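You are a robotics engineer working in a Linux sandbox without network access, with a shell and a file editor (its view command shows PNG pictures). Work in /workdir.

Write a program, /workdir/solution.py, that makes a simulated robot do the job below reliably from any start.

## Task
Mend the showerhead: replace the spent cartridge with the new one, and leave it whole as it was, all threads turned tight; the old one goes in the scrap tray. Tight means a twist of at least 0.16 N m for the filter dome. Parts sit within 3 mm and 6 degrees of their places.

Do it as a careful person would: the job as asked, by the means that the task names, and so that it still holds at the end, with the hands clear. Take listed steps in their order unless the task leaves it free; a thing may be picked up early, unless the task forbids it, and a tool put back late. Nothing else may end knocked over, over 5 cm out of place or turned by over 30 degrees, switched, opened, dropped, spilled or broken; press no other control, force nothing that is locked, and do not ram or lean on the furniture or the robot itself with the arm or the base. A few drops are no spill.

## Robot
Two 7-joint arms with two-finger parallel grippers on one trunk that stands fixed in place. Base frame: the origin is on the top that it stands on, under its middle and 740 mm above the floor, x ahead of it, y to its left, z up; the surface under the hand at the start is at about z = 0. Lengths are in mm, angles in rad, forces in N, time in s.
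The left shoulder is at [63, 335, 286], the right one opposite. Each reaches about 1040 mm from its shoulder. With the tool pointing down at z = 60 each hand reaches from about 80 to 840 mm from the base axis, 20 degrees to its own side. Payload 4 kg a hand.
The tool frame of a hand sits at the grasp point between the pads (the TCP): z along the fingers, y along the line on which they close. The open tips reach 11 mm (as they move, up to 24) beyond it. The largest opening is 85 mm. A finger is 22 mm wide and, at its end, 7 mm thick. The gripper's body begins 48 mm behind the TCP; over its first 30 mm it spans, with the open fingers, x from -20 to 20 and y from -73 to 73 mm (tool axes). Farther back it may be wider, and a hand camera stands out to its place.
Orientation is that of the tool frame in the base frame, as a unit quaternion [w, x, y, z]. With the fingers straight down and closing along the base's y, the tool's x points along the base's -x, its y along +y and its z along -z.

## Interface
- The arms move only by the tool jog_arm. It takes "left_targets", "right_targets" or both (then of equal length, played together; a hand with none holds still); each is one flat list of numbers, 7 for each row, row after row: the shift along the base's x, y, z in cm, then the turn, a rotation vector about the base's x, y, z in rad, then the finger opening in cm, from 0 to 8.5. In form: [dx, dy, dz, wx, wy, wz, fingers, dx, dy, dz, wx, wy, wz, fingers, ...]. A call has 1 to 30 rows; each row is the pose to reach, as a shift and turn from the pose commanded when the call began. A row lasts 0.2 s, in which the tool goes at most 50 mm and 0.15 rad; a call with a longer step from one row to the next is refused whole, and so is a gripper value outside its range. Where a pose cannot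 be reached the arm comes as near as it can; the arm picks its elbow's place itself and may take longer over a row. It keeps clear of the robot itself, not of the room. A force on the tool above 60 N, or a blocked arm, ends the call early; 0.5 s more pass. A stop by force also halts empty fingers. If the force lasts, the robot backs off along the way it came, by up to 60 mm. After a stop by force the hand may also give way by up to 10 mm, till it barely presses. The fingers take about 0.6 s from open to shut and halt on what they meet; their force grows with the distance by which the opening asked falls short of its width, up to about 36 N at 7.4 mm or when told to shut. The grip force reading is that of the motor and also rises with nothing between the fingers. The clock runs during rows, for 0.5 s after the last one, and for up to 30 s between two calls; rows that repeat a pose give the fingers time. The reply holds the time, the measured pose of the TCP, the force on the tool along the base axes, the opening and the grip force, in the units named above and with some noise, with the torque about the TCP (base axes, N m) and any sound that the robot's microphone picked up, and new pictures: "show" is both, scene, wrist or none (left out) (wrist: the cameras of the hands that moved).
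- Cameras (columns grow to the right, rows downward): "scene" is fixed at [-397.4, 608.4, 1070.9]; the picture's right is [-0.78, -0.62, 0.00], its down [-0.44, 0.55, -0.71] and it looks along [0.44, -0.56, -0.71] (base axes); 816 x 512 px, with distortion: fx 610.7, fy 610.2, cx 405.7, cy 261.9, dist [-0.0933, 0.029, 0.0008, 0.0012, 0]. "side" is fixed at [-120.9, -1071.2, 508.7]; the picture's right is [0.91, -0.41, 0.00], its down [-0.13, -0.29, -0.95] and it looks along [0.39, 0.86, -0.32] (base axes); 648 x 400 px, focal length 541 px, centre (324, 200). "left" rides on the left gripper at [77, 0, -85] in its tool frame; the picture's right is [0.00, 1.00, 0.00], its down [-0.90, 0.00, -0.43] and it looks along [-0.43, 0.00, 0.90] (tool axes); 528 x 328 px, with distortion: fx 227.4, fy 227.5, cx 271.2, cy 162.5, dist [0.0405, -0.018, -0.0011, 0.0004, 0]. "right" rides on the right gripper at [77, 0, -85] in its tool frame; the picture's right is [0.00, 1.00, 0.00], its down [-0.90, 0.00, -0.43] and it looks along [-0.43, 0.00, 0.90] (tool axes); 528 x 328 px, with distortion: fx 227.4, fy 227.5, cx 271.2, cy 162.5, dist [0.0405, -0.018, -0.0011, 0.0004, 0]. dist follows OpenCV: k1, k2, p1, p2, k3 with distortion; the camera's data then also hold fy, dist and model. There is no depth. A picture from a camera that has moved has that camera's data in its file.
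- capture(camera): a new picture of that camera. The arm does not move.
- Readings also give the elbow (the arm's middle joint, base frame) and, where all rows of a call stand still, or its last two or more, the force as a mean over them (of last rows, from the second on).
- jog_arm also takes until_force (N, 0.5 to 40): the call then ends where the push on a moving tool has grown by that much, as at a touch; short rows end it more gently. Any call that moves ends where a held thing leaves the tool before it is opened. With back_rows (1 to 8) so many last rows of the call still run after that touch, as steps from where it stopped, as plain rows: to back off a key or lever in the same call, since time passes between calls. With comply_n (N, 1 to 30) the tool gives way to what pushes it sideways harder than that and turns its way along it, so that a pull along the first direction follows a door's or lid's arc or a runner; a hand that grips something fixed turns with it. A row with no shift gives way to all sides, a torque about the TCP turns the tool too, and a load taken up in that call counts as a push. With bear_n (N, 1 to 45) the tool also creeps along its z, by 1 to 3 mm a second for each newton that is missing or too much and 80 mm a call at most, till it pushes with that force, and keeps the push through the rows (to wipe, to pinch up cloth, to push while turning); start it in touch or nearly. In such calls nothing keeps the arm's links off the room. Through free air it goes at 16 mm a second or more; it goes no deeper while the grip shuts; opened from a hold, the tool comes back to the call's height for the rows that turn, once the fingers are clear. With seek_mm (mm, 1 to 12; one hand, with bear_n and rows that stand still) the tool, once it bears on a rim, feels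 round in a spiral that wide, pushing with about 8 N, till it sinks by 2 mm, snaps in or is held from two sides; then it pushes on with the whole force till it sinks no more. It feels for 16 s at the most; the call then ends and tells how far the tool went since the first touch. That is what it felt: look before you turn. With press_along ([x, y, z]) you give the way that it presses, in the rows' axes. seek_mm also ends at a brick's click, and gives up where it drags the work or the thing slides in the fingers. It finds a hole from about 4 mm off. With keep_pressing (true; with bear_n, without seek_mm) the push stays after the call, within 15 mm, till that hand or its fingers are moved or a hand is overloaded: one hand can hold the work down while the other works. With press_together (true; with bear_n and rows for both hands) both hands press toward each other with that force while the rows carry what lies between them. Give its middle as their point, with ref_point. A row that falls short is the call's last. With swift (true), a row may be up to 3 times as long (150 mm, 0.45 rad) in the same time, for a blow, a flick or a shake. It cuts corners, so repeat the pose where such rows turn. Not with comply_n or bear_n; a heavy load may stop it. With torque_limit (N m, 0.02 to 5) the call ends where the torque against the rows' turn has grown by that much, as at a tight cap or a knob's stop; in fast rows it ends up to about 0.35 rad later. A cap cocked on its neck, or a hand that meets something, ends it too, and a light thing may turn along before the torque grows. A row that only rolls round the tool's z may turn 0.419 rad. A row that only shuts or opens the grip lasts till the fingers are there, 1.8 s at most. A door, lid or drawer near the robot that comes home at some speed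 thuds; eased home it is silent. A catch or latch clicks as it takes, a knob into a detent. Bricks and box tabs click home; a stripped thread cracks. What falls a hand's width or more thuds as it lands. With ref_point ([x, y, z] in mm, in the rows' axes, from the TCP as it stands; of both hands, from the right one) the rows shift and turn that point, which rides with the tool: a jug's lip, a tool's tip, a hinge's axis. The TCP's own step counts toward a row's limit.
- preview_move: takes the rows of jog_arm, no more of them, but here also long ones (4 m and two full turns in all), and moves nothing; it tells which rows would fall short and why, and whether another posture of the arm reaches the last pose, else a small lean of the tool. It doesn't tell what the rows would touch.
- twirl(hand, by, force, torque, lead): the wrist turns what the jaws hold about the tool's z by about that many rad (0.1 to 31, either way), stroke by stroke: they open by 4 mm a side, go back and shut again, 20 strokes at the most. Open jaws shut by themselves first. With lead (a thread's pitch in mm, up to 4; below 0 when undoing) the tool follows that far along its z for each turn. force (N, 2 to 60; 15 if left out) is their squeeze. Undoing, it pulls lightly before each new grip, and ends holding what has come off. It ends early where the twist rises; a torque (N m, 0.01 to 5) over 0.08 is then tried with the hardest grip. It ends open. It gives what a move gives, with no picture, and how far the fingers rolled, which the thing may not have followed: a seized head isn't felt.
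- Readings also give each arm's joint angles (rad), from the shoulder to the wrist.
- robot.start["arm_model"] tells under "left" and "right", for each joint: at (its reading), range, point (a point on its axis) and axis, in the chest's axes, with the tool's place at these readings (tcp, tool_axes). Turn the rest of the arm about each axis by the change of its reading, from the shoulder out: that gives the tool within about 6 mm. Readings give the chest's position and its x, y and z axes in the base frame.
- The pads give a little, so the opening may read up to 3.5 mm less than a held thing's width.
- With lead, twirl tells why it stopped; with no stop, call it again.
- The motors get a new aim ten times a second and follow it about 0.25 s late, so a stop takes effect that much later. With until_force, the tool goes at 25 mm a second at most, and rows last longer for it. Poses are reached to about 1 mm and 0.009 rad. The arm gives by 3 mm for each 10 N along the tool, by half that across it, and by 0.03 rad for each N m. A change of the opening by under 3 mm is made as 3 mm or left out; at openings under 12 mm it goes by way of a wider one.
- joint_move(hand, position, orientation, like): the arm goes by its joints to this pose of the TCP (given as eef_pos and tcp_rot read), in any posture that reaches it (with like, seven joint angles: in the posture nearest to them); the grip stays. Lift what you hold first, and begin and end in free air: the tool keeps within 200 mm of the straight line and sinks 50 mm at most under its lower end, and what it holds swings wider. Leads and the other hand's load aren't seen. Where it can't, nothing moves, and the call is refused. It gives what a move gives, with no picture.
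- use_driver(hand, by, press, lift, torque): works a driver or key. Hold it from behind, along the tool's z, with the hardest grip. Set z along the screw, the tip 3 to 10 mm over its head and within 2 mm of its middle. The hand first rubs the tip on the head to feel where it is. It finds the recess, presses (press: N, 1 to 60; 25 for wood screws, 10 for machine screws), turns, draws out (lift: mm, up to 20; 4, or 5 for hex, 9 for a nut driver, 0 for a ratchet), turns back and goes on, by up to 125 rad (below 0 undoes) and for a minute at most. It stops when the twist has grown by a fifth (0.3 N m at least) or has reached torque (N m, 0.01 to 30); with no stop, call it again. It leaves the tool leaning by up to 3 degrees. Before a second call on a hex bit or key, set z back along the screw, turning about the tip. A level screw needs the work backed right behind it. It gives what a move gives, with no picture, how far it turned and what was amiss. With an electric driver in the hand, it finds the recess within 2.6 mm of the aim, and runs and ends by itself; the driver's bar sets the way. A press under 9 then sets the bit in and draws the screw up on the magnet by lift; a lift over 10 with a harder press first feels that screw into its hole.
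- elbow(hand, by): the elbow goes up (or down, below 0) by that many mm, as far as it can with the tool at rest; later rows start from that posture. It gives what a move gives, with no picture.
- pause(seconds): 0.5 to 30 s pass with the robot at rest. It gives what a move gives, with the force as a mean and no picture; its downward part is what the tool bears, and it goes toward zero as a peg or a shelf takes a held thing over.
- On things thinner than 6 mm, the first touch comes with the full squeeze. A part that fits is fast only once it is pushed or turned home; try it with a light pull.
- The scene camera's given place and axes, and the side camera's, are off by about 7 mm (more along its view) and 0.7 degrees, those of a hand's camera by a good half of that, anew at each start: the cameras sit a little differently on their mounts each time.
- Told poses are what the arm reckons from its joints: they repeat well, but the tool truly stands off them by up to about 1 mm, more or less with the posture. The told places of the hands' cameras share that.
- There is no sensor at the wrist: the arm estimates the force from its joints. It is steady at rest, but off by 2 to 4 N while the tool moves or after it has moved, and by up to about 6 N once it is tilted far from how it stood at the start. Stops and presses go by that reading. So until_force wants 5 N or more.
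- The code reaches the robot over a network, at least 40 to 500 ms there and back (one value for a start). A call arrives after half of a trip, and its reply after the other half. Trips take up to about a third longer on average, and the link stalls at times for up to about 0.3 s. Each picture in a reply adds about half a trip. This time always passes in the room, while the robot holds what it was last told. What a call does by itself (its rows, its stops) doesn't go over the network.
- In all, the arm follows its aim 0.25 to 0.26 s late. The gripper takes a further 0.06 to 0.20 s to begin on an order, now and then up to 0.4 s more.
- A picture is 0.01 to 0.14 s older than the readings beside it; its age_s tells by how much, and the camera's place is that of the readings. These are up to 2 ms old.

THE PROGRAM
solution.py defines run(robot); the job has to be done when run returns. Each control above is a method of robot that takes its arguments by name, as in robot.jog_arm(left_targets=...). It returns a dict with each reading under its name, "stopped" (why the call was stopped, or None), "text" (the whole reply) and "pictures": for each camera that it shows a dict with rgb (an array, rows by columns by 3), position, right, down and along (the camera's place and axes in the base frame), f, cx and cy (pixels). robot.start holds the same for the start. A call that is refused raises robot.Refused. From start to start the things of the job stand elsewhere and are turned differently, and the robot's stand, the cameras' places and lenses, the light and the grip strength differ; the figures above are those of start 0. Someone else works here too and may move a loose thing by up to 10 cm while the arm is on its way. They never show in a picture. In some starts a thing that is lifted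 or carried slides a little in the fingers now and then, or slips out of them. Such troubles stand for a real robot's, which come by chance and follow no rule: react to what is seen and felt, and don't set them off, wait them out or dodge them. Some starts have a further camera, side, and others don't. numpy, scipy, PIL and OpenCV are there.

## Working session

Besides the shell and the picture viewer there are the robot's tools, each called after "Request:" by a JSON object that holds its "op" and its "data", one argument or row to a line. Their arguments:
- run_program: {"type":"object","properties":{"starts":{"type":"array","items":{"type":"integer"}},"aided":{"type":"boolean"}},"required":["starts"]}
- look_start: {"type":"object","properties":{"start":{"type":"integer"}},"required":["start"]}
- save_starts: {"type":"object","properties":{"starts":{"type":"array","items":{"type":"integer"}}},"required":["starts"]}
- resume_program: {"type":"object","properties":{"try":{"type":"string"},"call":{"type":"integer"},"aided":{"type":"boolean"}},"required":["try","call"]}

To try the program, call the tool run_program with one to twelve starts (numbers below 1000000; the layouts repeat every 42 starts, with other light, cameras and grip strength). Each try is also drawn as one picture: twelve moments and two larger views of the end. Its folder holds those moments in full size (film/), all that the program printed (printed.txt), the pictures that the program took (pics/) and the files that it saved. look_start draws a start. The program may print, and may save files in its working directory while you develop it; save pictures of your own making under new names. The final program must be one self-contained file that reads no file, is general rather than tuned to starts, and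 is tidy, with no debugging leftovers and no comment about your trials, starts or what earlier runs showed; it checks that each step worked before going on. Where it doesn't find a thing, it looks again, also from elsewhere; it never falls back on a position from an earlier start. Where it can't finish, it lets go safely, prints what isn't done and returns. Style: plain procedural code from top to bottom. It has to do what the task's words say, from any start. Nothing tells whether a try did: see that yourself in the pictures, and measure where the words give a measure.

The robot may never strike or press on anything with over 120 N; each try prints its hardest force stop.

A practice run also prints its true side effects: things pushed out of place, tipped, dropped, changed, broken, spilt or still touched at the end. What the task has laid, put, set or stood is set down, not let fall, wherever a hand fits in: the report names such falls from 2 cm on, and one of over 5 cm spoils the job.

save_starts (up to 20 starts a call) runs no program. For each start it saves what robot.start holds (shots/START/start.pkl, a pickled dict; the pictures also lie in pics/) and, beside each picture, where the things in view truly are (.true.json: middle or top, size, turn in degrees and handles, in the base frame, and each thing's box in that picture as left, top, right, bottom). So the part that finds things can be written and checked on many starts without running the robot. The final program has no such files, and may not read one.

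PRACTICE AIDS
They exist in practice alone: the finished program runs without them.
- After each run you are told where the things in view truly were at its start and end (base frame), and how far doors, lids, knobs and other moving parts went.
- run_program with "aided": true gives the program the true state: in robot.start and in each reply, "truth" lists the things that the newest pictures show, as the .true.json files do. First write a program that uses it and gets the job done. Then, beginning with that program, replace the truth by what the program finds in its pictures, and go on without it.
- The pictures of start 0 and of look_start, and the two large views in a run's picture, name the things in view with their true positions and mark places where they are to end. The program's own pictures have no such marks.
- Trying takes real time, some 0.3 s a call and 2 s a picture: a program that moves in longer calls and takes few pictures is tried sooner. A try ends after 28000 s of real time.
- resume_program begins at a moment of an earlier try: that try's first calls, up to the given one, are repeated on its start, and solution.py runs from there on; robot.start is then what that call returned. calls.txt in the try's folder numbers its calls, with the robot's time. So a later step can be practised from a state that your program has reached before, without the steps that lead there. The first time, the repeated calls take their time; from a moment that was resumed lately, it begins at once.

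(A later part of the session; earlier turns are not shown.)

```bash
        if name in now.stack or (now.held and now.held.name == name):
            continue
        value, place = recognise(view, name, name == wanted)
        if value >= 0.5:
            close = np.linalg.norm(place[:3] - view.camera.position) < 330
            exact = pinpoint(view, name, place) if close and place[4] == 0 and THINGS[name].ring else None
            now.places[name] = place if exact is None else exact
            now.lost.discard(name)
            view.seen.add(name)
        elif value > -1 and name == wanted:
            now.lost.add(name)
    chart(view)
    return view


def pad_mount(views):
    """The shift of a hand's camera on its mount, from the edges of its own dark pads."""
    light = np.max([tones(view.picture['rgb'])[..., 2] for view in views], axis=0)
    light = np.minimum(light, np.median(light[:190]) - 0.3)
    position, axes = views[0].tool
    half = views[0].opening / 2
    ends, backs = box(np.arange(-8, 9, 2), (-half, half), (7.5,)), box((-11,), (-half, half), np.arange(-22, 5, 3))
    edges = np.r_[ends, backs]
    outward = np.r_[np.tile([0, 0, 1.5], (len(ends), 1)), np.tile([-1.2, 0, 0], (len(backs), 1))]
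    points = position + np.stack([edges + outward, edges - outward]) @ axes.T
    camera = camera_of(views[0].picture, np.zeros(6))
    shift = np.zeros(3)
    for step, count in ((1, 14), (0.2, 7)):
        shifts = shift + box(*[step * np.arange(-count, count + 1)] * 3)
        outside, inside = sample(light, project(camera, points[:, None] - (shifts @ camera.axes.T)[:, None]))
        shift = shifts[(outside - inside).mean(1).argmax()]
    return np.r_[shift, 0, 0, 0]


def fit_mount(views, rings):
    """Refine a camera's mount from views of the showerhead's circles. Tells whether they agree."""
    hand, first = views[0].hand, views[0]
    start = now.mount[hand]
    pads = first.tool[0] + box((-11,), (-42.5, 42.5), (-20, 7.5)) @ first.tool[1].T
    pad_pixels = project(camera_of(first.picture, start), pads)
    guess = np.r_[start, now.places['body'][:2]]

    def misses(values):
        cameras = [camera_of(view.picture, values[:6]) for view in views]
        parts = [ring_misses(cameras[index], name, resting(name, values[6:], floor), edge) / 0.6
                 for index, name, floor, edge in edges]
        return np.concatenate([*parts, (project(cameras[0], pads) - pad_pixels).ravel(), values[3:6] / 0.007])

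    for reach in (6, 3, 2):
        for view in views:
            view.camera = camera_of(view.picture, guess[:6])
        edges = [(index, name, floor, ring_edge(view, name, resting(name, guess[6:], floor), reach))
                 for index, view in enumerate(views) for name, floor in rings]
        if min(len(edge) for *_, edge in edges) < 20:
            return False
        fit = least_squares(misses, guess, loss='soft_l1', x_scale=[1, 1, 1, 0.004, 0.004, 0.004, 1, 1])
        guess = fit.x
    if np.median(abs(fit.fun)) > 0.9:
        return False
    now.mount[hand], now.places['body'][:2] = guess[:6], guess[6:]
    return True


# ---------------------------------------------------------------- planning

def hand_shape(opening, held=None):
    """Upright drums (x, y, z, radius, depth) round the hand and what it holds, in the tool's frame."""
    half, tip = opening / 2, fingertip(opening)
    finger = np.array([(6, half + 3, tip - 5, 5), (-6, half + 3, tip - 5, 5), (0, half + 8, tip - 28, 12),
                       (0, 0.55 * half + 30, -45, 20), (0, 0.3 * half + 38, -78, 20), (58, 28, -152, 22)])
    balls = np.r_[finger, finger * [1, -1, 1, 1],
                  [(0, 0, -90, 40), (0, 0, -135, 40), (0, 0, -185, 42), (0, 0, -245, 44), (0, 0, -WRIST, 55),
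                   (82, 0, -97, 22), (55, 0, -110, 12), (-45, 0, -92, 20), (-45, 0, -115, 20)]]
    shape = np.c_[balls, balls[:, 3]]
    if held:
        shape = np.r_[shape, np.c_[held.rims[::2], np.tile([3, held.leeway], (len(held.rims[::2]), 1))]]
    return shape


def obstacles(ignore=()):
    """What stands on the table, as level capsules (x0, y0, x1, y1, radius, top)."""
    capsules = MAST + [(*shoulder[:2], *shoulder[:2], 52, np.inf) for shoulder in now.shoulder.values()]
    for name in set(standing_about()) - set(now.stack) - set(ignore):
        place, thing = now.places[name], THINGS[name]
        if name == 'tray':
            corners = points_of(name, place, box((-71, 71), (-51, 51), (0,))[[0, 1, 3, 2, 0]])[:, :2]
            capsules += [(*one, *other, 4, thing.height) for one, other in zip(corners, corners[1:])]
        elif name == 'body':
            top = max(top_of(part) for part in ['body'] + now.stack)
            capsules += [(*place[:2], *place[:2], radius, z) for radius, z in ((55, 14), (44, 30), (28, top))]
        else:
            inset = min(thing.radius, thing.height) / 2
            ends = points_of(name, place, box((0,), (0,), (inset, thing.height - inset)))[:, :2]
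            capsules.append((*ends[0], *ends[1], thing.radius, top_of(name)))
    return np.array(capsules)


def gaps(points, capsules):
    """The level distance from each point to each capsule."""
    offset, along = points[..., None, :2] - capsules[:, :2], capsules[:, 2:4] - capsules[:, :2]
    share = np.clip((offset * along).sum(-1) / np.maximum((along ** 2).sum(-1), 1e-9), 0, 1)
    return np.linalg.norm(offset - share[..., None] * along, axis=-1) - capsules[:, 4]


def least_height(stances, shape, margin, ignore=()):
    """The lowest z at which the hand is clear, for the other values of each stance."""
    centres = shape[:, :3] @ attitude(stances).transpose(0, 2, 1) + stances[:, None, :3] * [1, 1, 0]
    reach, capsules = shape[:, 3] + margin, obstacles(ignore)
    below = np.where(gaps(centres, capsules) < reach[:, None], capsules[:, 5], 0).max(-1)
    below = np.where(on_map(now.to_unknown, centres) < reach, np.maximum(below, TALL), below)
    below = np.where(on_map(now.to_wall, centres) < reach, np.inf, below)
    return (below + shape[:, 4] - centres[..., 2]).max(-1)


def route(hand, goal):
    """A clear path from where the hand is to a stance, low if it carries a part; None if there is none."""
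    start = stance_of(hand)
    held = now.held if now.held and now.held.hand == hand else None
    shape = hand_shape(max(width(hand), now.opening[hand]), held)
    detours = [np.zeros(3)] + [offset for radius in (70, 150, 250) for offset in circle(radius, 0, 8)]
    best, least = None, np.inf
    for detour in detours:
        via = (start + goal) / 2 + np.r_[detour, 0, 0]
        for corners in ([start, via, goal], [start, np.r_[via[:3], start[3:]], np.r_[via[:3], goal[3:]], goal]):
            path = subdivide(corners, 10, 0.1)
            floor = least_height(path, shape, 18)
            narrow = floor > np.maximum(path[:, 2], TALL - 90)
            floor = np.where(narrow, least_height(path, shape, 4), floor) + 6
            way = np.r_[0, np.cumsum(np.maximum(apart(path[1:], path[:-1]), 60 * abs(np.diff(path[:, 3]))))]
            if held:
                path[:, 2] = min(start[2], goal[2])
            else:
                floor = np.maximum(floor, np.minimum(170, np.minimum(start[2] + way, goal[2] + way[-1] - way)))
            if floor.max() > HIGH + 40:
                continue
            slopes = floor - 1.5 * np.maximum(abs(way[:, None] - way) - 10, 0)
            path[:, 2] = np.maximum(path[:, 2], slopes.max(1))
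            joints, strain = posture(hand, path[1:])
            if np.isinf(strain[2:]).any() or abs(np.diff(joints, axis=0)).max(initial=0) > 0.7:
                continue
            cost = way[-1] + 30 * narrow.sum() + (3 if held else 1) * path[:, 2].max()
            if cost < least:
                best, least = np.r_[path, [goal]], cost
            if not detour.any() and not narrow.any() and path[:, 2].max() < max(start[2], goal[2], 170) + 15:
                return best
    return best


def travel(hand, goal):
    path = route(hand, goal)
    if path is None:
        raise Mishap(f'there is no clear way for the {hand} hand')
    glide(hand, path)


def previews_well(hand, path):
    """Whether the robot itself can follow a path without meeting a stop or its own body."""
    rows = subdivide([stance_of(hand), *path], 10, 0.05)
    rows = rows[np.linspace(0, len(rows) - 1, 31).round().astype(int)[1:]]
    try:
        return 'fall short' not in now.robot.preview_move(**rows_to(hand, rows))['text']
    except now.robot.Refused:
        return False


def park(hand):
    """Fold an arm away, high up and as far out to its own side as the room allows."""
    for angle in side(hand) * np.radians(np.arange(100, -61, -20)):
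        stance = np.r_[now.shoulder[hand][:2] + 290 * np.array([np.cos(angle), np.sin(angle)]), HIGH, angle, 0]
        if least_height(stance[None], hand_shape(WIDE), 30)[0] < HIGH:
            path = route(hand, stance)
            if path is not None and previews_well(hand, path):
                glide(hand, path, step=45)
                if abs(now.reading[hand + '_joint angles'][2]) > 0.6:
                    straighten(hand, stance)
                now.parked.add(hand)
                return
    raise Mishap(f'there is no room to park the {hand} arm')


def make_way_for(hand):
    other = HANDS[1 - HANDS.index(hand)]
    if other not in now.parked:
        park(other)
    now.parked.discard(hand)


def aimed(hand, points, headings, lean, offset):
    """Stances that put a point of the tool's frame on any of `points`, with any of the headings."""
    stances = np.array([(*point[:3], heading, lean) for point in points for heading in headings], float)
    axes = attitude(stances)
    stances[:, :3] -= axes @ offset
    bearing = azimuth(hand, stances[:, :3] - WRIST * axes[:, :, 2])
    stances[:, 3] = bearing + wrapped(stances[:, 3] - bearing)
    return stances


def ranked(hand, stances, rise, shape, ignore=(), costs=0):
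    """Those stances that are clear, and within reach up to `rise` above, best first, with their costs."""
    costs = costs + np.maximum(posture(hand, stances)[1], posture(hand, stances + rise * UP)[1])
    stances, costs = stances[np.isfinite(costs)], costs[np.isfinite(costs)]
    if len(stances):
        for margin, penalty in ((4, np.inf), (12, 2), (25, 1)):
            costs = costs + np.where(least_height(stances, shape, margin, ignore) > stances[:, 2], penalty, 0)
        costs = costs + 0.15 * abs(stances[:, 3] - stance_of(hand)[3])
    return [(costs[index], stances[index]) for index in np.argsort(costs) if np.isfinite(costs[index])]


def first_workable(hand, choices, rise):
    """The first of the ranked stances that the hand can come down to from `rise` above."""
    tried = []
    for _, stance in choices:
        if len(tried) < 12 and all(apart(stance, old) > 30 or abs(stance[3] - old[3]) > 0.4 for old in tried):
            tried.append(stance)
            make_way_for(hand)
            path = route(hand, stance + rise * UP)
            if path is not None and previews_well(hand, [*path, stance]):
                return stance
    return None


def hold_for(name, place, stance):
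    """How a part at `place` sits in a hand that closes on it in `stance`."""
    thing, axes = THINGS[name], attitude(stance)
    rims = points_of(name, place, drum(thing.radius, 0, thing.height))
    return SimpleNamespace(name=name, lean=stance[4], tilt=place[4], leeway=0,
                           middle=(place[:3] - stance[:3]) @ axes, rims=(rims - stance[:3]) @ axes)


def grasps(hand, name, headings, lean):
    """Ranked stances for taking a part where it is, and how far above them the hand looks first."""
    thing, place = THINGS[name], place_of(name)
    diameter = 2 * thing.radius
    along = thing.pinch if place[4] == 0 else min(thing.pinch, thing.height / 2)
    pinch = points_of(name, place, np.array([0, 0, along]))
    floor = THINGS['body'].height if name in now.stack else place[2] - half_height(name, place[4])
    pinch[2] = max(pinch[2], floor + 3 + 8 * np.cos(lean) + 11 * abs(np.sin(lean)))
    stances = aimed(hand, [pinch], headings, lean, np.array([0, 0, fingertip(diameter) - 8]))
    rise = max(top_of(name) + 33 - stances[0, 2], 45)
    shape = hand_shape(diameter + 22)
    return ranked(hand, stances, rise, shape, [name, 'body'] if name in now.stack else [name]), rise


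def releases(hand, hold, pitch, targets, ignore=()):
    """Ranked stances for putting a held part, pitched by so much, on a target (x, y, floor, cost)."""
    tilt = abs(hold.tilt - abs(pitch))
    middles = [resting(hold.name, target, target[2] + 0.5, tilt=tilt) for target in targets]
    stances = aimed(hand, middles, HEADINGS, hold.lean + pitch, hold.middle)
    shape = hand_shape(2 * THINGS[hold.name].radius + 16, SimpleNamespace(rims=hold.rims, leeway=-1))
    return ranked(hand, stances, 50, shape, [hold.name, *ignore], np.repeat(np.array(targets)[:, 3], len(HEADINGS)))


def free_spots(name, taker):
    """Targets on the open table from which the hand `taker` can take a part again, the best first."""
    spots = GROUND[::4, ::4].reshape(-1, 3)
    radius, body = THINGS[name].radius, now.places['body']
    spots = spots[on_map(now.to_edge, spots) > radius + 20]
    room = np.minimum(gaps(spots, obstacles([name])).min(1), on_map(now.to_unknown, spots)) - radius
    strain = np.max([posture(taker, np.c_[spots[:, :2], np.full(len(spots), z), azimuth(taker, spots),
                                          np.zeros(len(spots))])[1] for z in (25, 140)], axis=0)
    lanes = [(*body[:2], *now.places[end][:2], 20, 0) for end in ('new', 'tray') if end != name]
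    costs = (strain + apart(spots, body) / 90 + 6 * ramp(-room, -85, -25)
             + 3 * ramp(-on_map(now.to_edge, spots), -120, -40)
             + 1.5 * ramp(-gaps(spots, np.array(lanes)).min(1), -radius - 50, -radius))
    costs[(room < 25) | (apart(spots, now.places['tray']) < 75)] = np.inf
    chosen = []
    for index in np.argsort(costs)[:np.isfinite(costs).sum()]:
        if len(chosen) < 25 and all(apart(spots[index], other) > 50 for other in chosen):
            chosen.append(np.r_[spots[index], costs[index]])
    return chosen


def targets_at(name, goal):
    if goal == 'body':
        return [np.r_[now.places['body'][:2], THINGS[name].seat, 0]]
    if goal == 'tray':
        points = points_of('tray', now.places['tray'], box((0, -25, 25), (0,), (TRAY_FLOOR,)))
        return list(np.c_[points, (0, 0.5, 0.5)])
    taker = now.worker
    if name == 'spent':
        taker = min(HANDS, key=lambda hand: abs(apart(now.places['tray'], now.shoulder[hand]) - 400))
    return free_spots(name, taker)


def styles(name, goal):
    """The ways to take and turn a part, as (hands, headings, lean, pitch, cost)."""
    heading, tilt = place_of(name)[3:]
    if goal == 'body' or (name in now.stack and name != 'spent'):
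        return [([now.worker], HEADINGS, 0, 0, 0)] if tilt == 0 else []
    leans = (0, -0.3, 0.3, -0.55, 0.55, -0.8, 0.8)
    if tilt == 0:
        return [(HANDS, HEADINGS, lean, 0, 0) for lean in leans]
    ways = [(HANDS, [heading, heading + np.pi], lean, 0, 0 if goal == 'tray' else 50) for lean in leans]
    for lean in (0.45, 0.6, 0.8):
        ways.append((HANDS, [heading] if tilt < 2 else HEADINGS, lean, -QUARTER, 0))
        ways.append((HANDS, [heading + np.pi] if tilt < 2 else HEADINGS, lean - QUARTER, QUARTER, 0))
    return ways


def plan_move(name, goal):
    """A hand, a grasp and a pitch with which a part can be taken to the goal in one go, or None."""
    targets, moves = targets_at(name, goal), []
    for hands, headings, lean, pitch, cost in styles(name, goal) if targets else []:
        for hand in hands:
            takes, rise = grasps(hand, name, headings, lean)
            if takes:
                puts = releases(hand, hold_for(name, place_of(name), takes[0][1]), pitch, targets, [goal][:goal == 'body'])
                if puts:
                    cost_all = cost + takes[0][0] + puts[0][0] + 1.5 * (hand != now.worker)
                    moves.append((cost_all, hand, takes, rise, puts, pitch))
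    for _, hand, takes, rise, puts, pitch in sorted(moves, key=lambda move: move[0])[:8]:
        grasp = first_workable(hand, takes, rise)
        if grasp is not None and first_workable(hand, puts, 60) is not None:
            return SimpleNamespace(hand=hand, grasp=grasp, rise=rise, pitch=pitch, goal=goal)
    return None


# ---------------------------------------------------------------- finding things

def survey():
    """Look all round from a high spot for each hand; learn the cameras, the table and what is on it."""
    for hand in HANDS:
        start = stance_of(hand)
        now.visited |= apart(GROUND, start) < 50
        glide(hand, [np.r_[start[:2], max(start[2], HIGH), start[3:]]])
    views = []
    for hand in HANDS:
        start = stance_of(hand)
        spot = np.r_[max(start[0] - 130, 270), start[1], HIGH, 0, 0]
        spot[3] = azimuth(hand, spot)
        now.visited |= apart(GROUND, spot) < 140
        roll = np.r_[0, 0, 0, np.copysign(2.1, start[3] - spot[3]), 0]
        glide(hand, [spot + roll])
        own = [snapshot(hand)]
        straighten(hand, spot)
        own.append(snapshot(hand))
        glide(hand, [spot - roll])
        own.append(snapshot(hand))
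        now.tone[hand] = table_tone([view.picture for view in own])
        now.mount[hand] = pad_mount(own)
        views += [develop(view) for view in own]
    for name in ('tray', 'body', 'new'):
        value, place = max((recognise(view, name, True) for view in views), key=lambda fit: fit[0])
        now.places[name] = place if value >= 0.5 else resting(name, (200, 0))
        if value < 0.5:
            now.lost.add(name)
    for view in views:
        chart(view)


def search(name):
    """Look for a lost thing from above where it last was, and then farther and farther round."""
    last = now.places[name][:3] * [1, 1, 0]
    spots = np.r_[[last] * 2, last + circle(180, 0, 4), last + circle(400, 0, 8)]
    used = []
    for spot in spots[on_map(now.to_wall, spots) > 0]:
        for hand in sorted(HANDS, key=lambda hand: hand in now.parked):
            stances = np.concatenate([aimed(hand, [spot], HEADINGS, lean, np.array([0, 0, 260]))
                                      for lean in (0, -0.4, 0.4, -0.7)])
            repeats = sum(4 * (np.cos(stances[:, 3] - heading) > 0) for heading in used[-1:])
            stance = first_workable(hand, ranked(hand, stances, 0, hand_shape(WIDE), costs=repeats), 0)
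            if stance is not None:
                now.opening[hand] = WIDE
                travel(hand, stance)
                used.append(stance[3])
                view = observe(hand, name)
                if name in view.seen or notice_seated(view, name):
                    return
                break
    raise Impasse(f'the {name} is nowhere to be seen')


def shows_seated(view, name):
    """Whether a view shows a part sitting squarely in the showerhead."""
    thing, place = THINGS[name], seated(name)
    radius, z = {'dome': (4, 83), 'cap': (19.3, 14)}.get(name, (14, 56))
    pixels = project(view.camera, points_of(name, place, circle(radius, z)))
    colour = view.darkness > 0.6 if name == 'dome' else view.colour[thing.colour]
    if sample(colour, pixels).mean() < 0.5:
        return False
    exact = pinpoint(view, name, place)
    return exact is not None and apart(exact, place) < 4.5


def notice_seated(view, name):
    """Take note if a lost part has dropped into its seat in the showerhead."""
    room_for = {'spent': [], 'new': [], 'cap': now.stack[:1], 'dome': now.stack[:2]}
    if room_for.get(name) == now.stack and 'body' in view.seen and shows_seated(view, name):
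        now.stack.append(name)
        now.lost.discard(name)
    return name in now.stack


# ---------------------------------------------------------------- taking and putting

def close_on(hand, name):
    diameter = 2 * THINGS[name].radius
    set_fingers(hand, diameter - 9)
    if abs(width(hand) - diameter) > 4:
        raise Mishap(f'the fingers did not close on the {name}')


def come_down(hand, stance):
    """Lower the open hand round a part, in two stages so that the second mends the first."""
    for stage in (stance + 12 * UP, stance):
        if glide(hand, [stage], step=5, touch=10):
            raise Mishap('the hand met something on its way down')


def take(name, move):
    """Carry out a planned grasp. Tells whether the part is in the hand; if not, it is to be planned anew."""
    hand, grasp = move.hand, move.grasp.copy()
    anchor = 'body' if name in now.stack else name
    now.opening[hand] = min(2 * THINGS[name].radius + 22, WIDE)
    planned = place_of(name).copy()
    travel(hand, grasp + move.rise * UP)
    view = observe(hand, anchor)
    if anchor not in view.seen or (name in now.stack and not shows_seated(view, name)):
        now.lost.add(name if anchor in view.seen else anchor)
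        if anchor in view.seen:
            now.places[name] = seated(name)
            now.stack.remove(name)
        return False
    place = place_of(name).copy()
    if apart(place, planned) > 8 or place[4] != planned[4] or abs(wrapped(place[3] - planned[3])) * place[4] > 0.25:
        return False
    grasp[:2] += place[:2] - planned[:2]
    come_down(hand, grasp)
    if anchor not in observe(hand).seen or apart(place_of(name), place) > 4:
        raise Mishap(f'the {name} is no longer between the fingers')
    close_on(hand, name)
    now.held = hold_for(name, place, stance_of(hand))
    now.held.hand, now.held.leeway, now.held.pitch = hand, 18, move.pitch
    now.held.rims[:, 1] -= now.held.middle[1]
    now.held.middle[1] = 0
    if name in now.stack:
        draw_out(hand, name)
    else:
        glide(hand, [stance_of(hand) + 24 * UP], step=12)
    return True


def draw_out(hand, name):
    """Lift the gripped part straight out of the showerhead, making sure that the body stays down."""
    start, body = stance_of(hand), now.places['body'].copy()
    now.stack.remove(name)
    now.places[name] = seated(name)
    glide(hand, [start + 12 * UP], step=6)
    exact = pinpoint(develop(snapshot(hand)), 'body', body)
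    if exact is None or apart(exact, body) > 3.5:
        glide(hand, [start - 2 * UP], step=2, touch=6)
        now.held = None
        now.stack.append(name)
        now.still_to_undo = np.pi
        raise Mishap(f'the body came up with the {name}')
    now.places['body'] = exact
    glide(hand, [start + (THINGS[name].entry - THINGS[name].seat + 24) * UP], step=20)


def let_go(hand):
    """Open the fingers and rise clear of the part."""
    name, middle, tilt = now.held.name, held_place(), abs(now.held.tilt - abs(now.held.pitch))
    stance = stance_of(hand)
    axis = attitude(stance) @ (now.held.rims[24:] - now.held.rims[:24]).mean(0)
    now.places[name] = np.r_[middle, np.arctan2(axis[1], axis[0]) if tilt else 0, tilt]
    now.held = None
    set_fingers(hand, 2 * THINGS[name].radius + 16)
    glide(hand, [np.r_[stance[:2], max(top_of(name) + 33, stance[2] + 45), stance[3:]]], step=20)
    set_fingers(hand, WIDE)


def carry_over(goal):
    """Carry the held part over its goal, looking again on arrival; returns the stance that puts it there."""
    hand, name = now.held.hand, now.held.name
    rise = THINGS[name].entry - THINGS[name].seat + 26 if goal == 'body' else 55 if goal == 'tray' else 26
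    ignore = [goal][:goal == 'body']
    for _ in range(4):
        release = first_workable(hand, releases(hand, now.held, now.held.pitch, targets_at(name, goal), ignore), rise)
        if release is None:
            break
        before = now.places.get(goal, release).copy()
        travel(hand, release + rise * UP)
        view = observe(hand, goal)
        if goal in now.lost or (goal == 'body' and goal not in view.seen):
            break
        shift = now.places.get(goal, release)[:2] - before[:2]
        clear = least_height(release[None], hand_shape(width(hand), now.held), 2, ignore)[0] < release[2] + 20
        if clear and np.linalg.norm(shift) < 8:
            return release + np.r_[shift, 0, 0, 0], view
    raise Mishap(f'found no way to put the {name} on the {goal}')


def set_down(goal):
    """Stand the held part on the table or in the tray."""
    hand, name = now.held.hand, now.held.name
    release, _ = carry_over(goal)
    if not (glide(hand, [release + 24 * UP], step=5, touch=6) or glide(hand, [release - 6 * UP], step=2.5, touch=6)):
        raise Mishap(f'the {name} did not come to rest')
    if stance_of(hand)[2] > release[2] + 22:
        raise Mishap(f'the {name} came down on something')
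    now.held.middle += (stance_of(hand)[2] - release[2]) * -tool_pose(hand)[1][2]
    let_go(hand)
    if name not in observe(hand, name).seen:
        now.lost.add(name)


def slide_in_fingers(view):
    """How far the upright part in an upright hand has slid down since it was taken."""
    name, (position, axes) = now.held.name, view.tool
    radius, z = (27, 45) if name == 'dome' else THINGS[name].ring
    slides = np.arange(-3.0, 25)
    middle = position + axes @ now.held.middle
    rings = [[points_of(name, np.r_[middle, 0, 0] - slide * UP, circle(radius + offset, z, 48))
              for slide in slides] for offset in (-1, 1)]
    inner, outer = sample(view.warmth, project(view.camera, np.array(rings)))
    return max(slides[np.clip(inner - outer, -30, 30).mean(1).argmax()], 0)


def insert():
    """Lower the held part into its seat in the showerhead, feeling for the way in if it catches."""
    hand, name = now.held.hand, now.held.name
    release, view = carry_over('body')
    release = release + slide_in_fingers(view) * UP
    entry = release + (THINGS[name].entry - THINGS[name].seat) * UP
    for above in (12, 4):
        if stance_of(hand)[2] > entry[2] + above + 2 and glide(hand, [entry + above * UP], step=4, touch=6):
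            break
    exact = pinpoint(develop(snapshot(hand)), 'body', now.places['body'])
    if exact is None or apart(exact, now.places['body']) > 2.5:
        raise Mishap('the body is no longer under the hand')
    glide(hand, [release - 5 * UP], step=3, touch=6)
    for _ in range(3):
        if stance_of(hand)[2] < release[2] + 3:
            break
        stand_still(hand, 3, bear_n=8, seek_mm=5)
        glide(hand, [np.r_[stance_of(hand)[:2], release[2] - 5, release[3:]]], step=2, touch=6)
    if abs(stance_of(hand)[2] - release[2]) > (8 if name == 'dome' else 4):
        raise Mishap(f'the {name} does not go into its seat')
    let_go(hand)
    now.lost.add(name)
    now.stack.append(name)
    view = observe(hand, 'body')
    if 'body' in view.seen and not shows_seated(view, name):
        now.stack.remove(name)
        raise Mishap(f'the {name} does not sit in its seat')
    now.lost.discard(name)


def recover():
    """After a mishap: put down what is held, open the fingers and rise."""
    for _ in range(2):
        if now.held:
            hand = now.held.hand
            try:
                stance = stance_of(hand)
                clear = least_height(stance[None], hand_shape(width(hand), now.held), 2)[0] + 6
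                glide(hand, [np.r_[stance[:2], np.clip(clear, stance[2], stance[2] + 90), stance[3:]]], step=15)
                set_down('table')
            except Mishap as trouble:
                print(trouble)
    if now.held:
        hand = now.held.hand
        glide(hand, [stance_of(hand) - held_place()[2] * UP], step=3, touch=6)
        now.lost.add(now.held.name)
        let_go(hand)
    act('pause', seconds=1.5)
    for hand in set(HANDS) - now.parked:
        set_fingers(hand, max(width(hand), now.opening[hand]) + 20)
        stance = stance_of(hand)
        lifts = stance + np.arange(0, max(175 - stance[2], 1), 5)[:, None] * UP
        glide(hand, [lifts[np.isfinite(posture(hand, lifts)[1]) | (lifts[:, 2] < 100) | (lifts[:, 2] == stance[2])][-1]])


def persist(what, step, *arguments):
    """Repeat a step until it reports that its work is done, recovering from mishaps on the way."""
    shaken = False
    for _ in range(16):
        try:
            if shaken:
                recover()
            shaken = False
            if step(*arguments):
                return
        except Mishap as trouble:
            print(trouble)
            shaken = True
    raise Impasse(f'could not {what}')


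def bring(name, goal):
    """One move of a part toward its goal ('table', 'tray' or 'body'). Tells whether it was there already."""
    for needed in ('body', name, goal):
        if needed in now.lost:
            search(needed)
    if name in now.stack:
        if goal == 'body':
            return True
    elif goal == 'table' or (goal == 'tray' and in_tray(now.places[name])):
        return True
    if name == 'dome' and name in now.stack and now.still_to_undo > 0:
        unscrew()
    choose_worker()
    move = plan_move(name, goal) or (plan_move(name, 'table') if goal != 'table' else None)
    if move is None:
        raise Mishap(f'no hand can take the {name} where it is')
    if take(name, move):
        if move.goal == 'body':
            insert()
        else:
            set_down(move.goal)
    return False


# ---------------------------------------------------------------- the dome's thread

def turning_room(hand):
    """The middle stance and half the angle of the widest clear turn of a hand round the dome, and its cost."""
    body = now.places['body']
    rolls = np.arange(-2.4, 2.41, 0.1)
    stances = np.array([(*body[:2], 135 - PALM, azimuth(hand, body) + roll, 0) for roll in rolls])
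    strain = np.maximum(posture(hand, stances)[1], posture(hand, stances + 80 * UP)[1])
    clear = np.isfinite(strain) & (least_height(stances, hand_shape(76), 8, ['body']) < stances[:, 2])
    halves = np.minimum(ndimage.distance_transform_edt(np.r_[0, clear, 0])[1:-1] - 1, 15) * 0.1
    costs = np.where(halves >= 0.2, strain + 2 / np.maximum(halves, 0.1), np.inf)
    best = costs.argmin()
    return stances[best], halves[best], costs[best]


def choose_worker():
    """Settle on the hand that works upright over the showerhead, and measure its camera's mount."""
    if now.worker is None or np.isinf(turning_room(now.worker)[2]):
        now.worker = min(HANDS, key=lambda hand: turning_room(hand)[2])
    hand = now.worker
    if hand in now.measured:
        return
    views = []
    for share, rise in ((0, 80), (-1, 80), (1, 80), (0, 170)):
        middle, half, cost = turning_room(hand)
        if np.isinf(cost):
            raise Impasse('no hand can stand upright over the showerhead')
        stance = middle + [0, 0, rise, share * half, 0]
        if share or rise == 80 or np.isfinite(posture(hand, stance[None])[1][0]):
            make_way_for(hand)
            now.opening[hand] = WIDE
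            travel(hand, stance)
            views.append(observe(hand, 'body'))
            if 'body' not in views[-1].seen:
                raise Mishap('the body is not where it was')
    rings = [('body', 0)] + [('dome', 52)] * (now.tight_top is None)
    if not fit_mount(views, rings):
        raise Mishap('the views of the body do not agree')
    now.measured.add(hand)


def straddle():
    """Bring the open working hand over the dome; returns the headings between which it can turn there."""
    for _ in range(4):
        if 'body' in now.lost:
            search('body')
        choose_worker()
        hand = now.worker
        make_way_for(hand)
        middle, half, _ = turning_room(hand)
        now.opening[hand] = 76
        travel(hand, middle + 80 * UP)
        if 'body' in observe(hand, 'body').seen and apart(now.places['body'], middle) < 8:
            middle[:2] = now.places['body'][:2]
            ends = []
            for sign in (-1, 1):
                reach = [turn for turn in np.arange(half, -half, -0.3)]
                ends.append(next((middle[3] + sign * turn for turn in reach if previews_well(
                    hand, [middle + [0, 0, 80, sign * turn, 0], middle + [0, 0, 0, sign * turn, 0]])), None))
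            if None in ends or ends[1] - ends[0] < 0.3:
                raise Mishap('there is no room to turn the dome')
            return ends
    raise Mishap('the body does not stay put')


def roll_to(hand, heading, rate, **options):
    """Turn the hand about its own axis; returns why it stopped early, if it did."""
    turn = heading - stance_of(hand)[3]
    count = min(int(abs(turn) / rate) + 1, 30)
    rows = [[0, 0, 0, 0, 0, turn * row / count, now.opening[hand] / 10] for row in range(1, count + 1)]
    return act('jog_arm', **{hand + '_targets': np.ravel(rows).tolist()}, **options)


def grip_dome(heading):
    """Rest the palm on the dome with this heading and close on it; returns the height of its top."""
    hand = now.worker
    roll_to(hand, heading, 0.4)
    over = np.r_[now.places['body'][:2], 135 - PALM, heading, 0]
    if stance_of(hand)[2] > over[2] + 30:
        come_down(hand, over + 18 * UP)
    if not glide(hand, [over - 5 * UP], step=3, touch=6):
        raise Mishap('the dome is not under the palm')
    top = stance_of(hand)[2] + PALM
    close_on(hand, 'dome')
    return top


def ungrip_dome():
    hand = now.worker
    stance = stance_of(hand)
    now.places['body'][:2] = stance[:2]
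    set_fingers(hand, 76)
    glide(hand, [stance + 16 * UP], step=8)


def unscrew():
    """Turn the dome loose, stroke by stroke, pressing the body on the table meanwhile."""
    low, high = straddle()
    while now.still_to_undo > 0:
        top = grip_dome(low)
        if now.tight_top is None:
            now.tight_top = top
        start = stance_of(now.worker)[3]
        stand_still(now.worker, 5, bear_n=PRESS, keep_pressing=True)
        roll_to(now.worker, min(high, low + now.still_to_undo + 0.2), 0.15, bear_n=PRESS)
        turned = stance_of(now.worker)[3] - start
        ungrip_dome()
        if turned < 0.1:
            raise Mishap('the hand cannot turn the dome')
        now.still_to_undo -= turned


def twist():
    """The steady twist with which the hand is tightening the dome."""
    act('pause', seconds=0.7)
    return now.reading[now.worker + '_moment'][2]


def tighten():
    """Screw the dome down to its seat and pull it tight. Tells whether the twist and its height say so."""
    persist('put the dome back', bring, 'dome', 'body')
    low, high = straddle()
    hand, turned = now.worker, 0
    while turned < 2 * THREAD_TURN:
        gap = grip_dome(high) - now.tight_top
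        start = stance_of(hand)[3]
        if gap > THREAD_RISE + 2.5:
            stand_still(hand, 3, bear_n=8, seek_mm=4)
        stand_still(hand, 5, bear_n=PRESS, keep_pressing=True)
        stopped = roll_to(hand, low, 0.12, bear_n=PRESS, torque_limit=0.22)
        turned += max(start - stance_of(hand)[3], 0.5)
        ungrip_dome()
        if stopped:
            gap = grip_dome((low + 2 * high) / 3) - now.tight_top
            stand_still(hand, 6, bear_n=PRESS + 6, keep_pressing=True)
            slack = twist()
            roll_to(hand, stance_of(hand)[3] - 0.3, 0.015, bear_n=PRESS + 6, torque_limit=0.42, keep_pressing=True)
            reached = now.reading[hand + '_moment'][2] - slack
            ungrip_dome()
            if reached > TIGHT and gap < 1.5:
                return True
    return False


# ---------------------------------------------------------------- the job

def run(robot):
    start = robot.start
    vars(now).update(
        robot=robot, reading=start, opening=dict.fromkeys(HANDS, WIDE), parked=set(), worker=None, held=None,
        shoulder={hand: np.add(start['chest position'], start['arm_model'][hand]['point'][0]) * [1, 1, 0]
                  + [0, 0, start['chest position'][2]] for hand in HANDS},
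        tone={}, mount={}, measured=set(), places={}, lost=set(), stack=['spent', 'cap', 'dome'],
        still_to_undo=THREAD_TURN + 1.5, tight_top=None,
        **{layer: np.zeros(GROUND.shape[:2], bool) for layer in ('table', 'open', 'visited')})
    steps = [('take the dome off', bring, 'dome', 'table'),
             ('take the strainer cap off', bring, 'cap', 'table'),
             ('put the spent cartridge in the scrap tray', bring, 'spent', 'tray'),
             ('put the new cartridge in', bring, 'new', 'body'),
             ('put the strainer cap back', bring, 'cap', 'body'),
             ('screw the dome on tight', tighten)]
    try:
        survey()
        for name in sorted(now.lost):
            search(name)
        while steps:
            persist(*steps[0])
            steps.pop(0)
    except (Mishap, Impasse) as trouble:
        print(f'Stopped: {trouble}. Not done: ' + '; '.join(step[0] for step in steps))
    try:
        recover()
        for hand in set(HANDS) - now.parked:
            park(hand)
    except Mishap as trouble:
        print(trouble)
    if not steps:
        print('The showerhead is mended.')
E
cat > src/tail.py <<'E'


# ================================================================ development logging only
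import pickle as _pk, time as _time, traceback as _tb
np.set_printoptions(suppress=True, precision=2, linewidth=200)
_LOG=[]; _F=None
_TN={'showerhead body':'body','new cartridge':'new','filter dome':'dome','strainer cap':'cap','spent cartridge':'spent','scrap tray':'tray'}
def _log(*a):
    global _F
    if _F is None: _F=open('log.txt','w')
    print(f"[{now.reading['time_s']:6.1f}]",*a,file=_F,flush=True)
_print=print
def print(*a,**k):
    _print(*a,**k)
    if 'file' not in k: _log('PRINT',*a)
def _copy_now():
    return _pk.loads(_pk.dumps({k:getattr(now,k,None) for k in ('places','lost','stack','held','mount','tone','worker','shoulder','opening')}))
_act0=act
def act(control,**k):
    try: return _act0(control,**k)
    finally:
        r=now.reading; h=k.get('hand') or ('left' if 'left_targets' in k else 'right' if 'right_targets' in k else now.worker or 'left')
        n=len(k.get(h+'_targets',[]))//7
        ex=[l for l in r['text'].split('\n') if not l.startswith(('left_','right_','time_s','chest','head pan','stopped','stops so far')) and 'joints allow' not in l]
        _log(' ',control[:4],h[0],n,{a:b for a,b in k.items() if a not in('hand','position','orientation','like') and 'targets' not in a} or '',stance_of(h),'w',r[h+'_gripper_width'],'F',r[h+'_ft_force'],'Mz',r[h+'_moment'][2],(r['stopped'] or '')[:70],*[e[:130] for e in ex])
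def snapshot(hand):
    r=now.robot.capture(camera=hand)
    v=SimpleNamespace(hand=hand, picture=r['pictures'][hand], tool=tool_pose(hand), opening=width(hand))
    now._truth={_TN[t['name']]:t for t in r.get('truth',[]) if t['name'] in _TN}
    _LOG.append(dict(view=dict(vars(v)),truth=now._truth,state=_copy_now(),time=now.reading['time_s']))
    return v
def _errs(names):
    o=[]
    for n in names:
        p=place_of(n); t=now._truth.get(n)
        o.append(f"{n}{p.round(1).tolist()}"+(f" err{(p[:2]-t['centre'][:2]).round(1).tolist()} tilt{t['tilt']}" if t else ''))
    return ' '.join(o)
_obs0=observe
def observe(hand,wanted=None):
    t=_time.process_time(); v=_obs0(hand,wanted); _LOG[-1]['wanted']=wanted
    _log(f'OBS#{len(_LOG)-1}',hand[0],wanted,_errs(sorted(v.seen)),'lost',now.lost or '','stack',now.stack,f'{_time.process_time()-t:.1f}s')
    return v
def _trace(name,show=lambda r:r):
    f=globals()[name]
    def g(*a,**k):
        _log('>',name,*[x for x in a if isinstance(x,(str,float))]); t=_time.process_time()
        r=f(*a,**k); _log('<',name,show(r),f'{_time.process_time()-t:.1f}s'); return r
    globals()[name]=g
for _n in ('plan_move','take','insert','set_down','search','recover','unscrew','tighten','straddle','park','slide_in_fingers','shows_seated','grip_dome'): _trace(_n)
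_trace('fit_mount',lambda r:(r,now.mount[now.worker][:3],np.degrees(now.mount[now.worker][3:]),now.places['body']))
_trace('pad_mount'); _trace('survey',lambda r:({n:p.round(1).tolist() for n,p in now.places.items()},now.lost))
_prev0=previews_well
def previews_well(hand,path):
    r=_prev0(hand,path)
    if not r: _log('  preview failed',hand,path[-1])
    return r
_run0=run
def run(robot):
    try: _run0(robot)
    except Exception: _log(_tb.format_exc()); raise
    finally:
        for l in _LOG: l['view']['picture']=dict(l['view']['picture'],rgb=cv2.imencode('.png',l['view']['picture']['rgb'])[1])
        _pk.dump(dict(log=_LOG,maps={k:getattr(now,k,None) for k in('table','open','to_unknown','to_wall')}),open('log.pkl','wb'))
E
echo 'cat src/core.py src/tail.py $1 > solution.py' > dev.sh; sh dev.sh; python3 -c "import solution"; wc -l src/core.py
```

```text
1310 src/core.py
```

Request:
{"op": "run_program", "data": {
  "starts": [52],
  "aided": true
}}

```text
start 52: the program crashed; ended at 30 s after 14 calls; force stops 0; side effects: none; picture: runs/020_start52/film.png
truly, at the start (base frame, mm): showerhead body middle [203.0, -2.0, 31.0], turned -88.0 degrees; new cartridge middle [177.0, -162.0, 33.0], turned -9.0 degrees; filter dome middle [203.0, -2.0, 94.0], turned -88.0 degrees; shower scrap top [261.0, 158.0, 4.0], turned -98.0 degrees; leaflet middle [486.0, -64.0, 133.0], turned -82.0 degrees; scrap tray middle [261.0, 158.0, 15.0], turned -98.0 degrees
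truly, at the end (base frame, mm): showerhead body middle [203.0, -2.0, 31.0], turned -88.0 degrees; new cartridge middle [177.0, -162.0, 33.0], turned -9.0 degrees; filter dome middle [203.0, -2.0, 94.0], turned -88.0 degrees; shower scrap top [261.0, 158.0, 4.0], turned -98.0 degrees; scrap tray middle [261.0, 158.0, 15.0], turned -98.0 degrees; leaflet middle [486.0, -64.0, 133.0], turned -82.0 degrees
Traceback (most recent call last):
  File "solution.py", line 1369, in run
    try: _run0(robot)
         ~~~~~^^^^^^^
  File "solution.py", line 1295, in run
    survey()
    ~~~~~~^^
  File "solution.py", line 1357, in g
    r=f(*a,**k); _log('<',name,show(r),f'{_time.process_time()-t:.1f}s'); return r
  File "solution.py", line 862, in survey
    value, place = max((recognise(view, name, True) for view in views), key=lambda fit: fit[0])
                   ~~~^^^^^^^^^^^^^^^^^^^^^^^^^^^^^^^^^^^^^^^^^^^^^^^^^^^^^^^^^^^^^^^^^^^^^^^^^
  File "solution.py", line 862, in <genexpr>
    value, place = max((recognise(view, name, True) for view in views), key=lambda fit: fit[0])
                        ~~~~~~~~~^^^^^^^^^^^^^^^^^^
  File "solution.py", line 470, in recognise
    usable = view.clear & ~covered_by(view, [o for o in others if name != 'body' or o not in now.stack])
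                           ~~~~~~~~~~^^^^^^^^^^^^^^^^^^^^^^^^^^^^^^^^^^^^^^^^^^^^^^^^^^^^^^^^^^^^^^^^^^^
  File "solution.py", line 386, in covered_by
    fill(canvas, project(view.camera, points_of(name, place_of(name), piece)), 1)
                                                      ~~~~~~~~^^^^^^
  File "solution.py", line 152, in place_of
    return seated(name) if name in now.stack else now.places[name]
           ~~~~~~^^^^^^
  File "solution.py", line 148, in seated
    return resting(name, now.places['body'], THINGS[name].seat)
                         ~~~~~~~~~~^^^^^^^^
KeyError: 'body'
```

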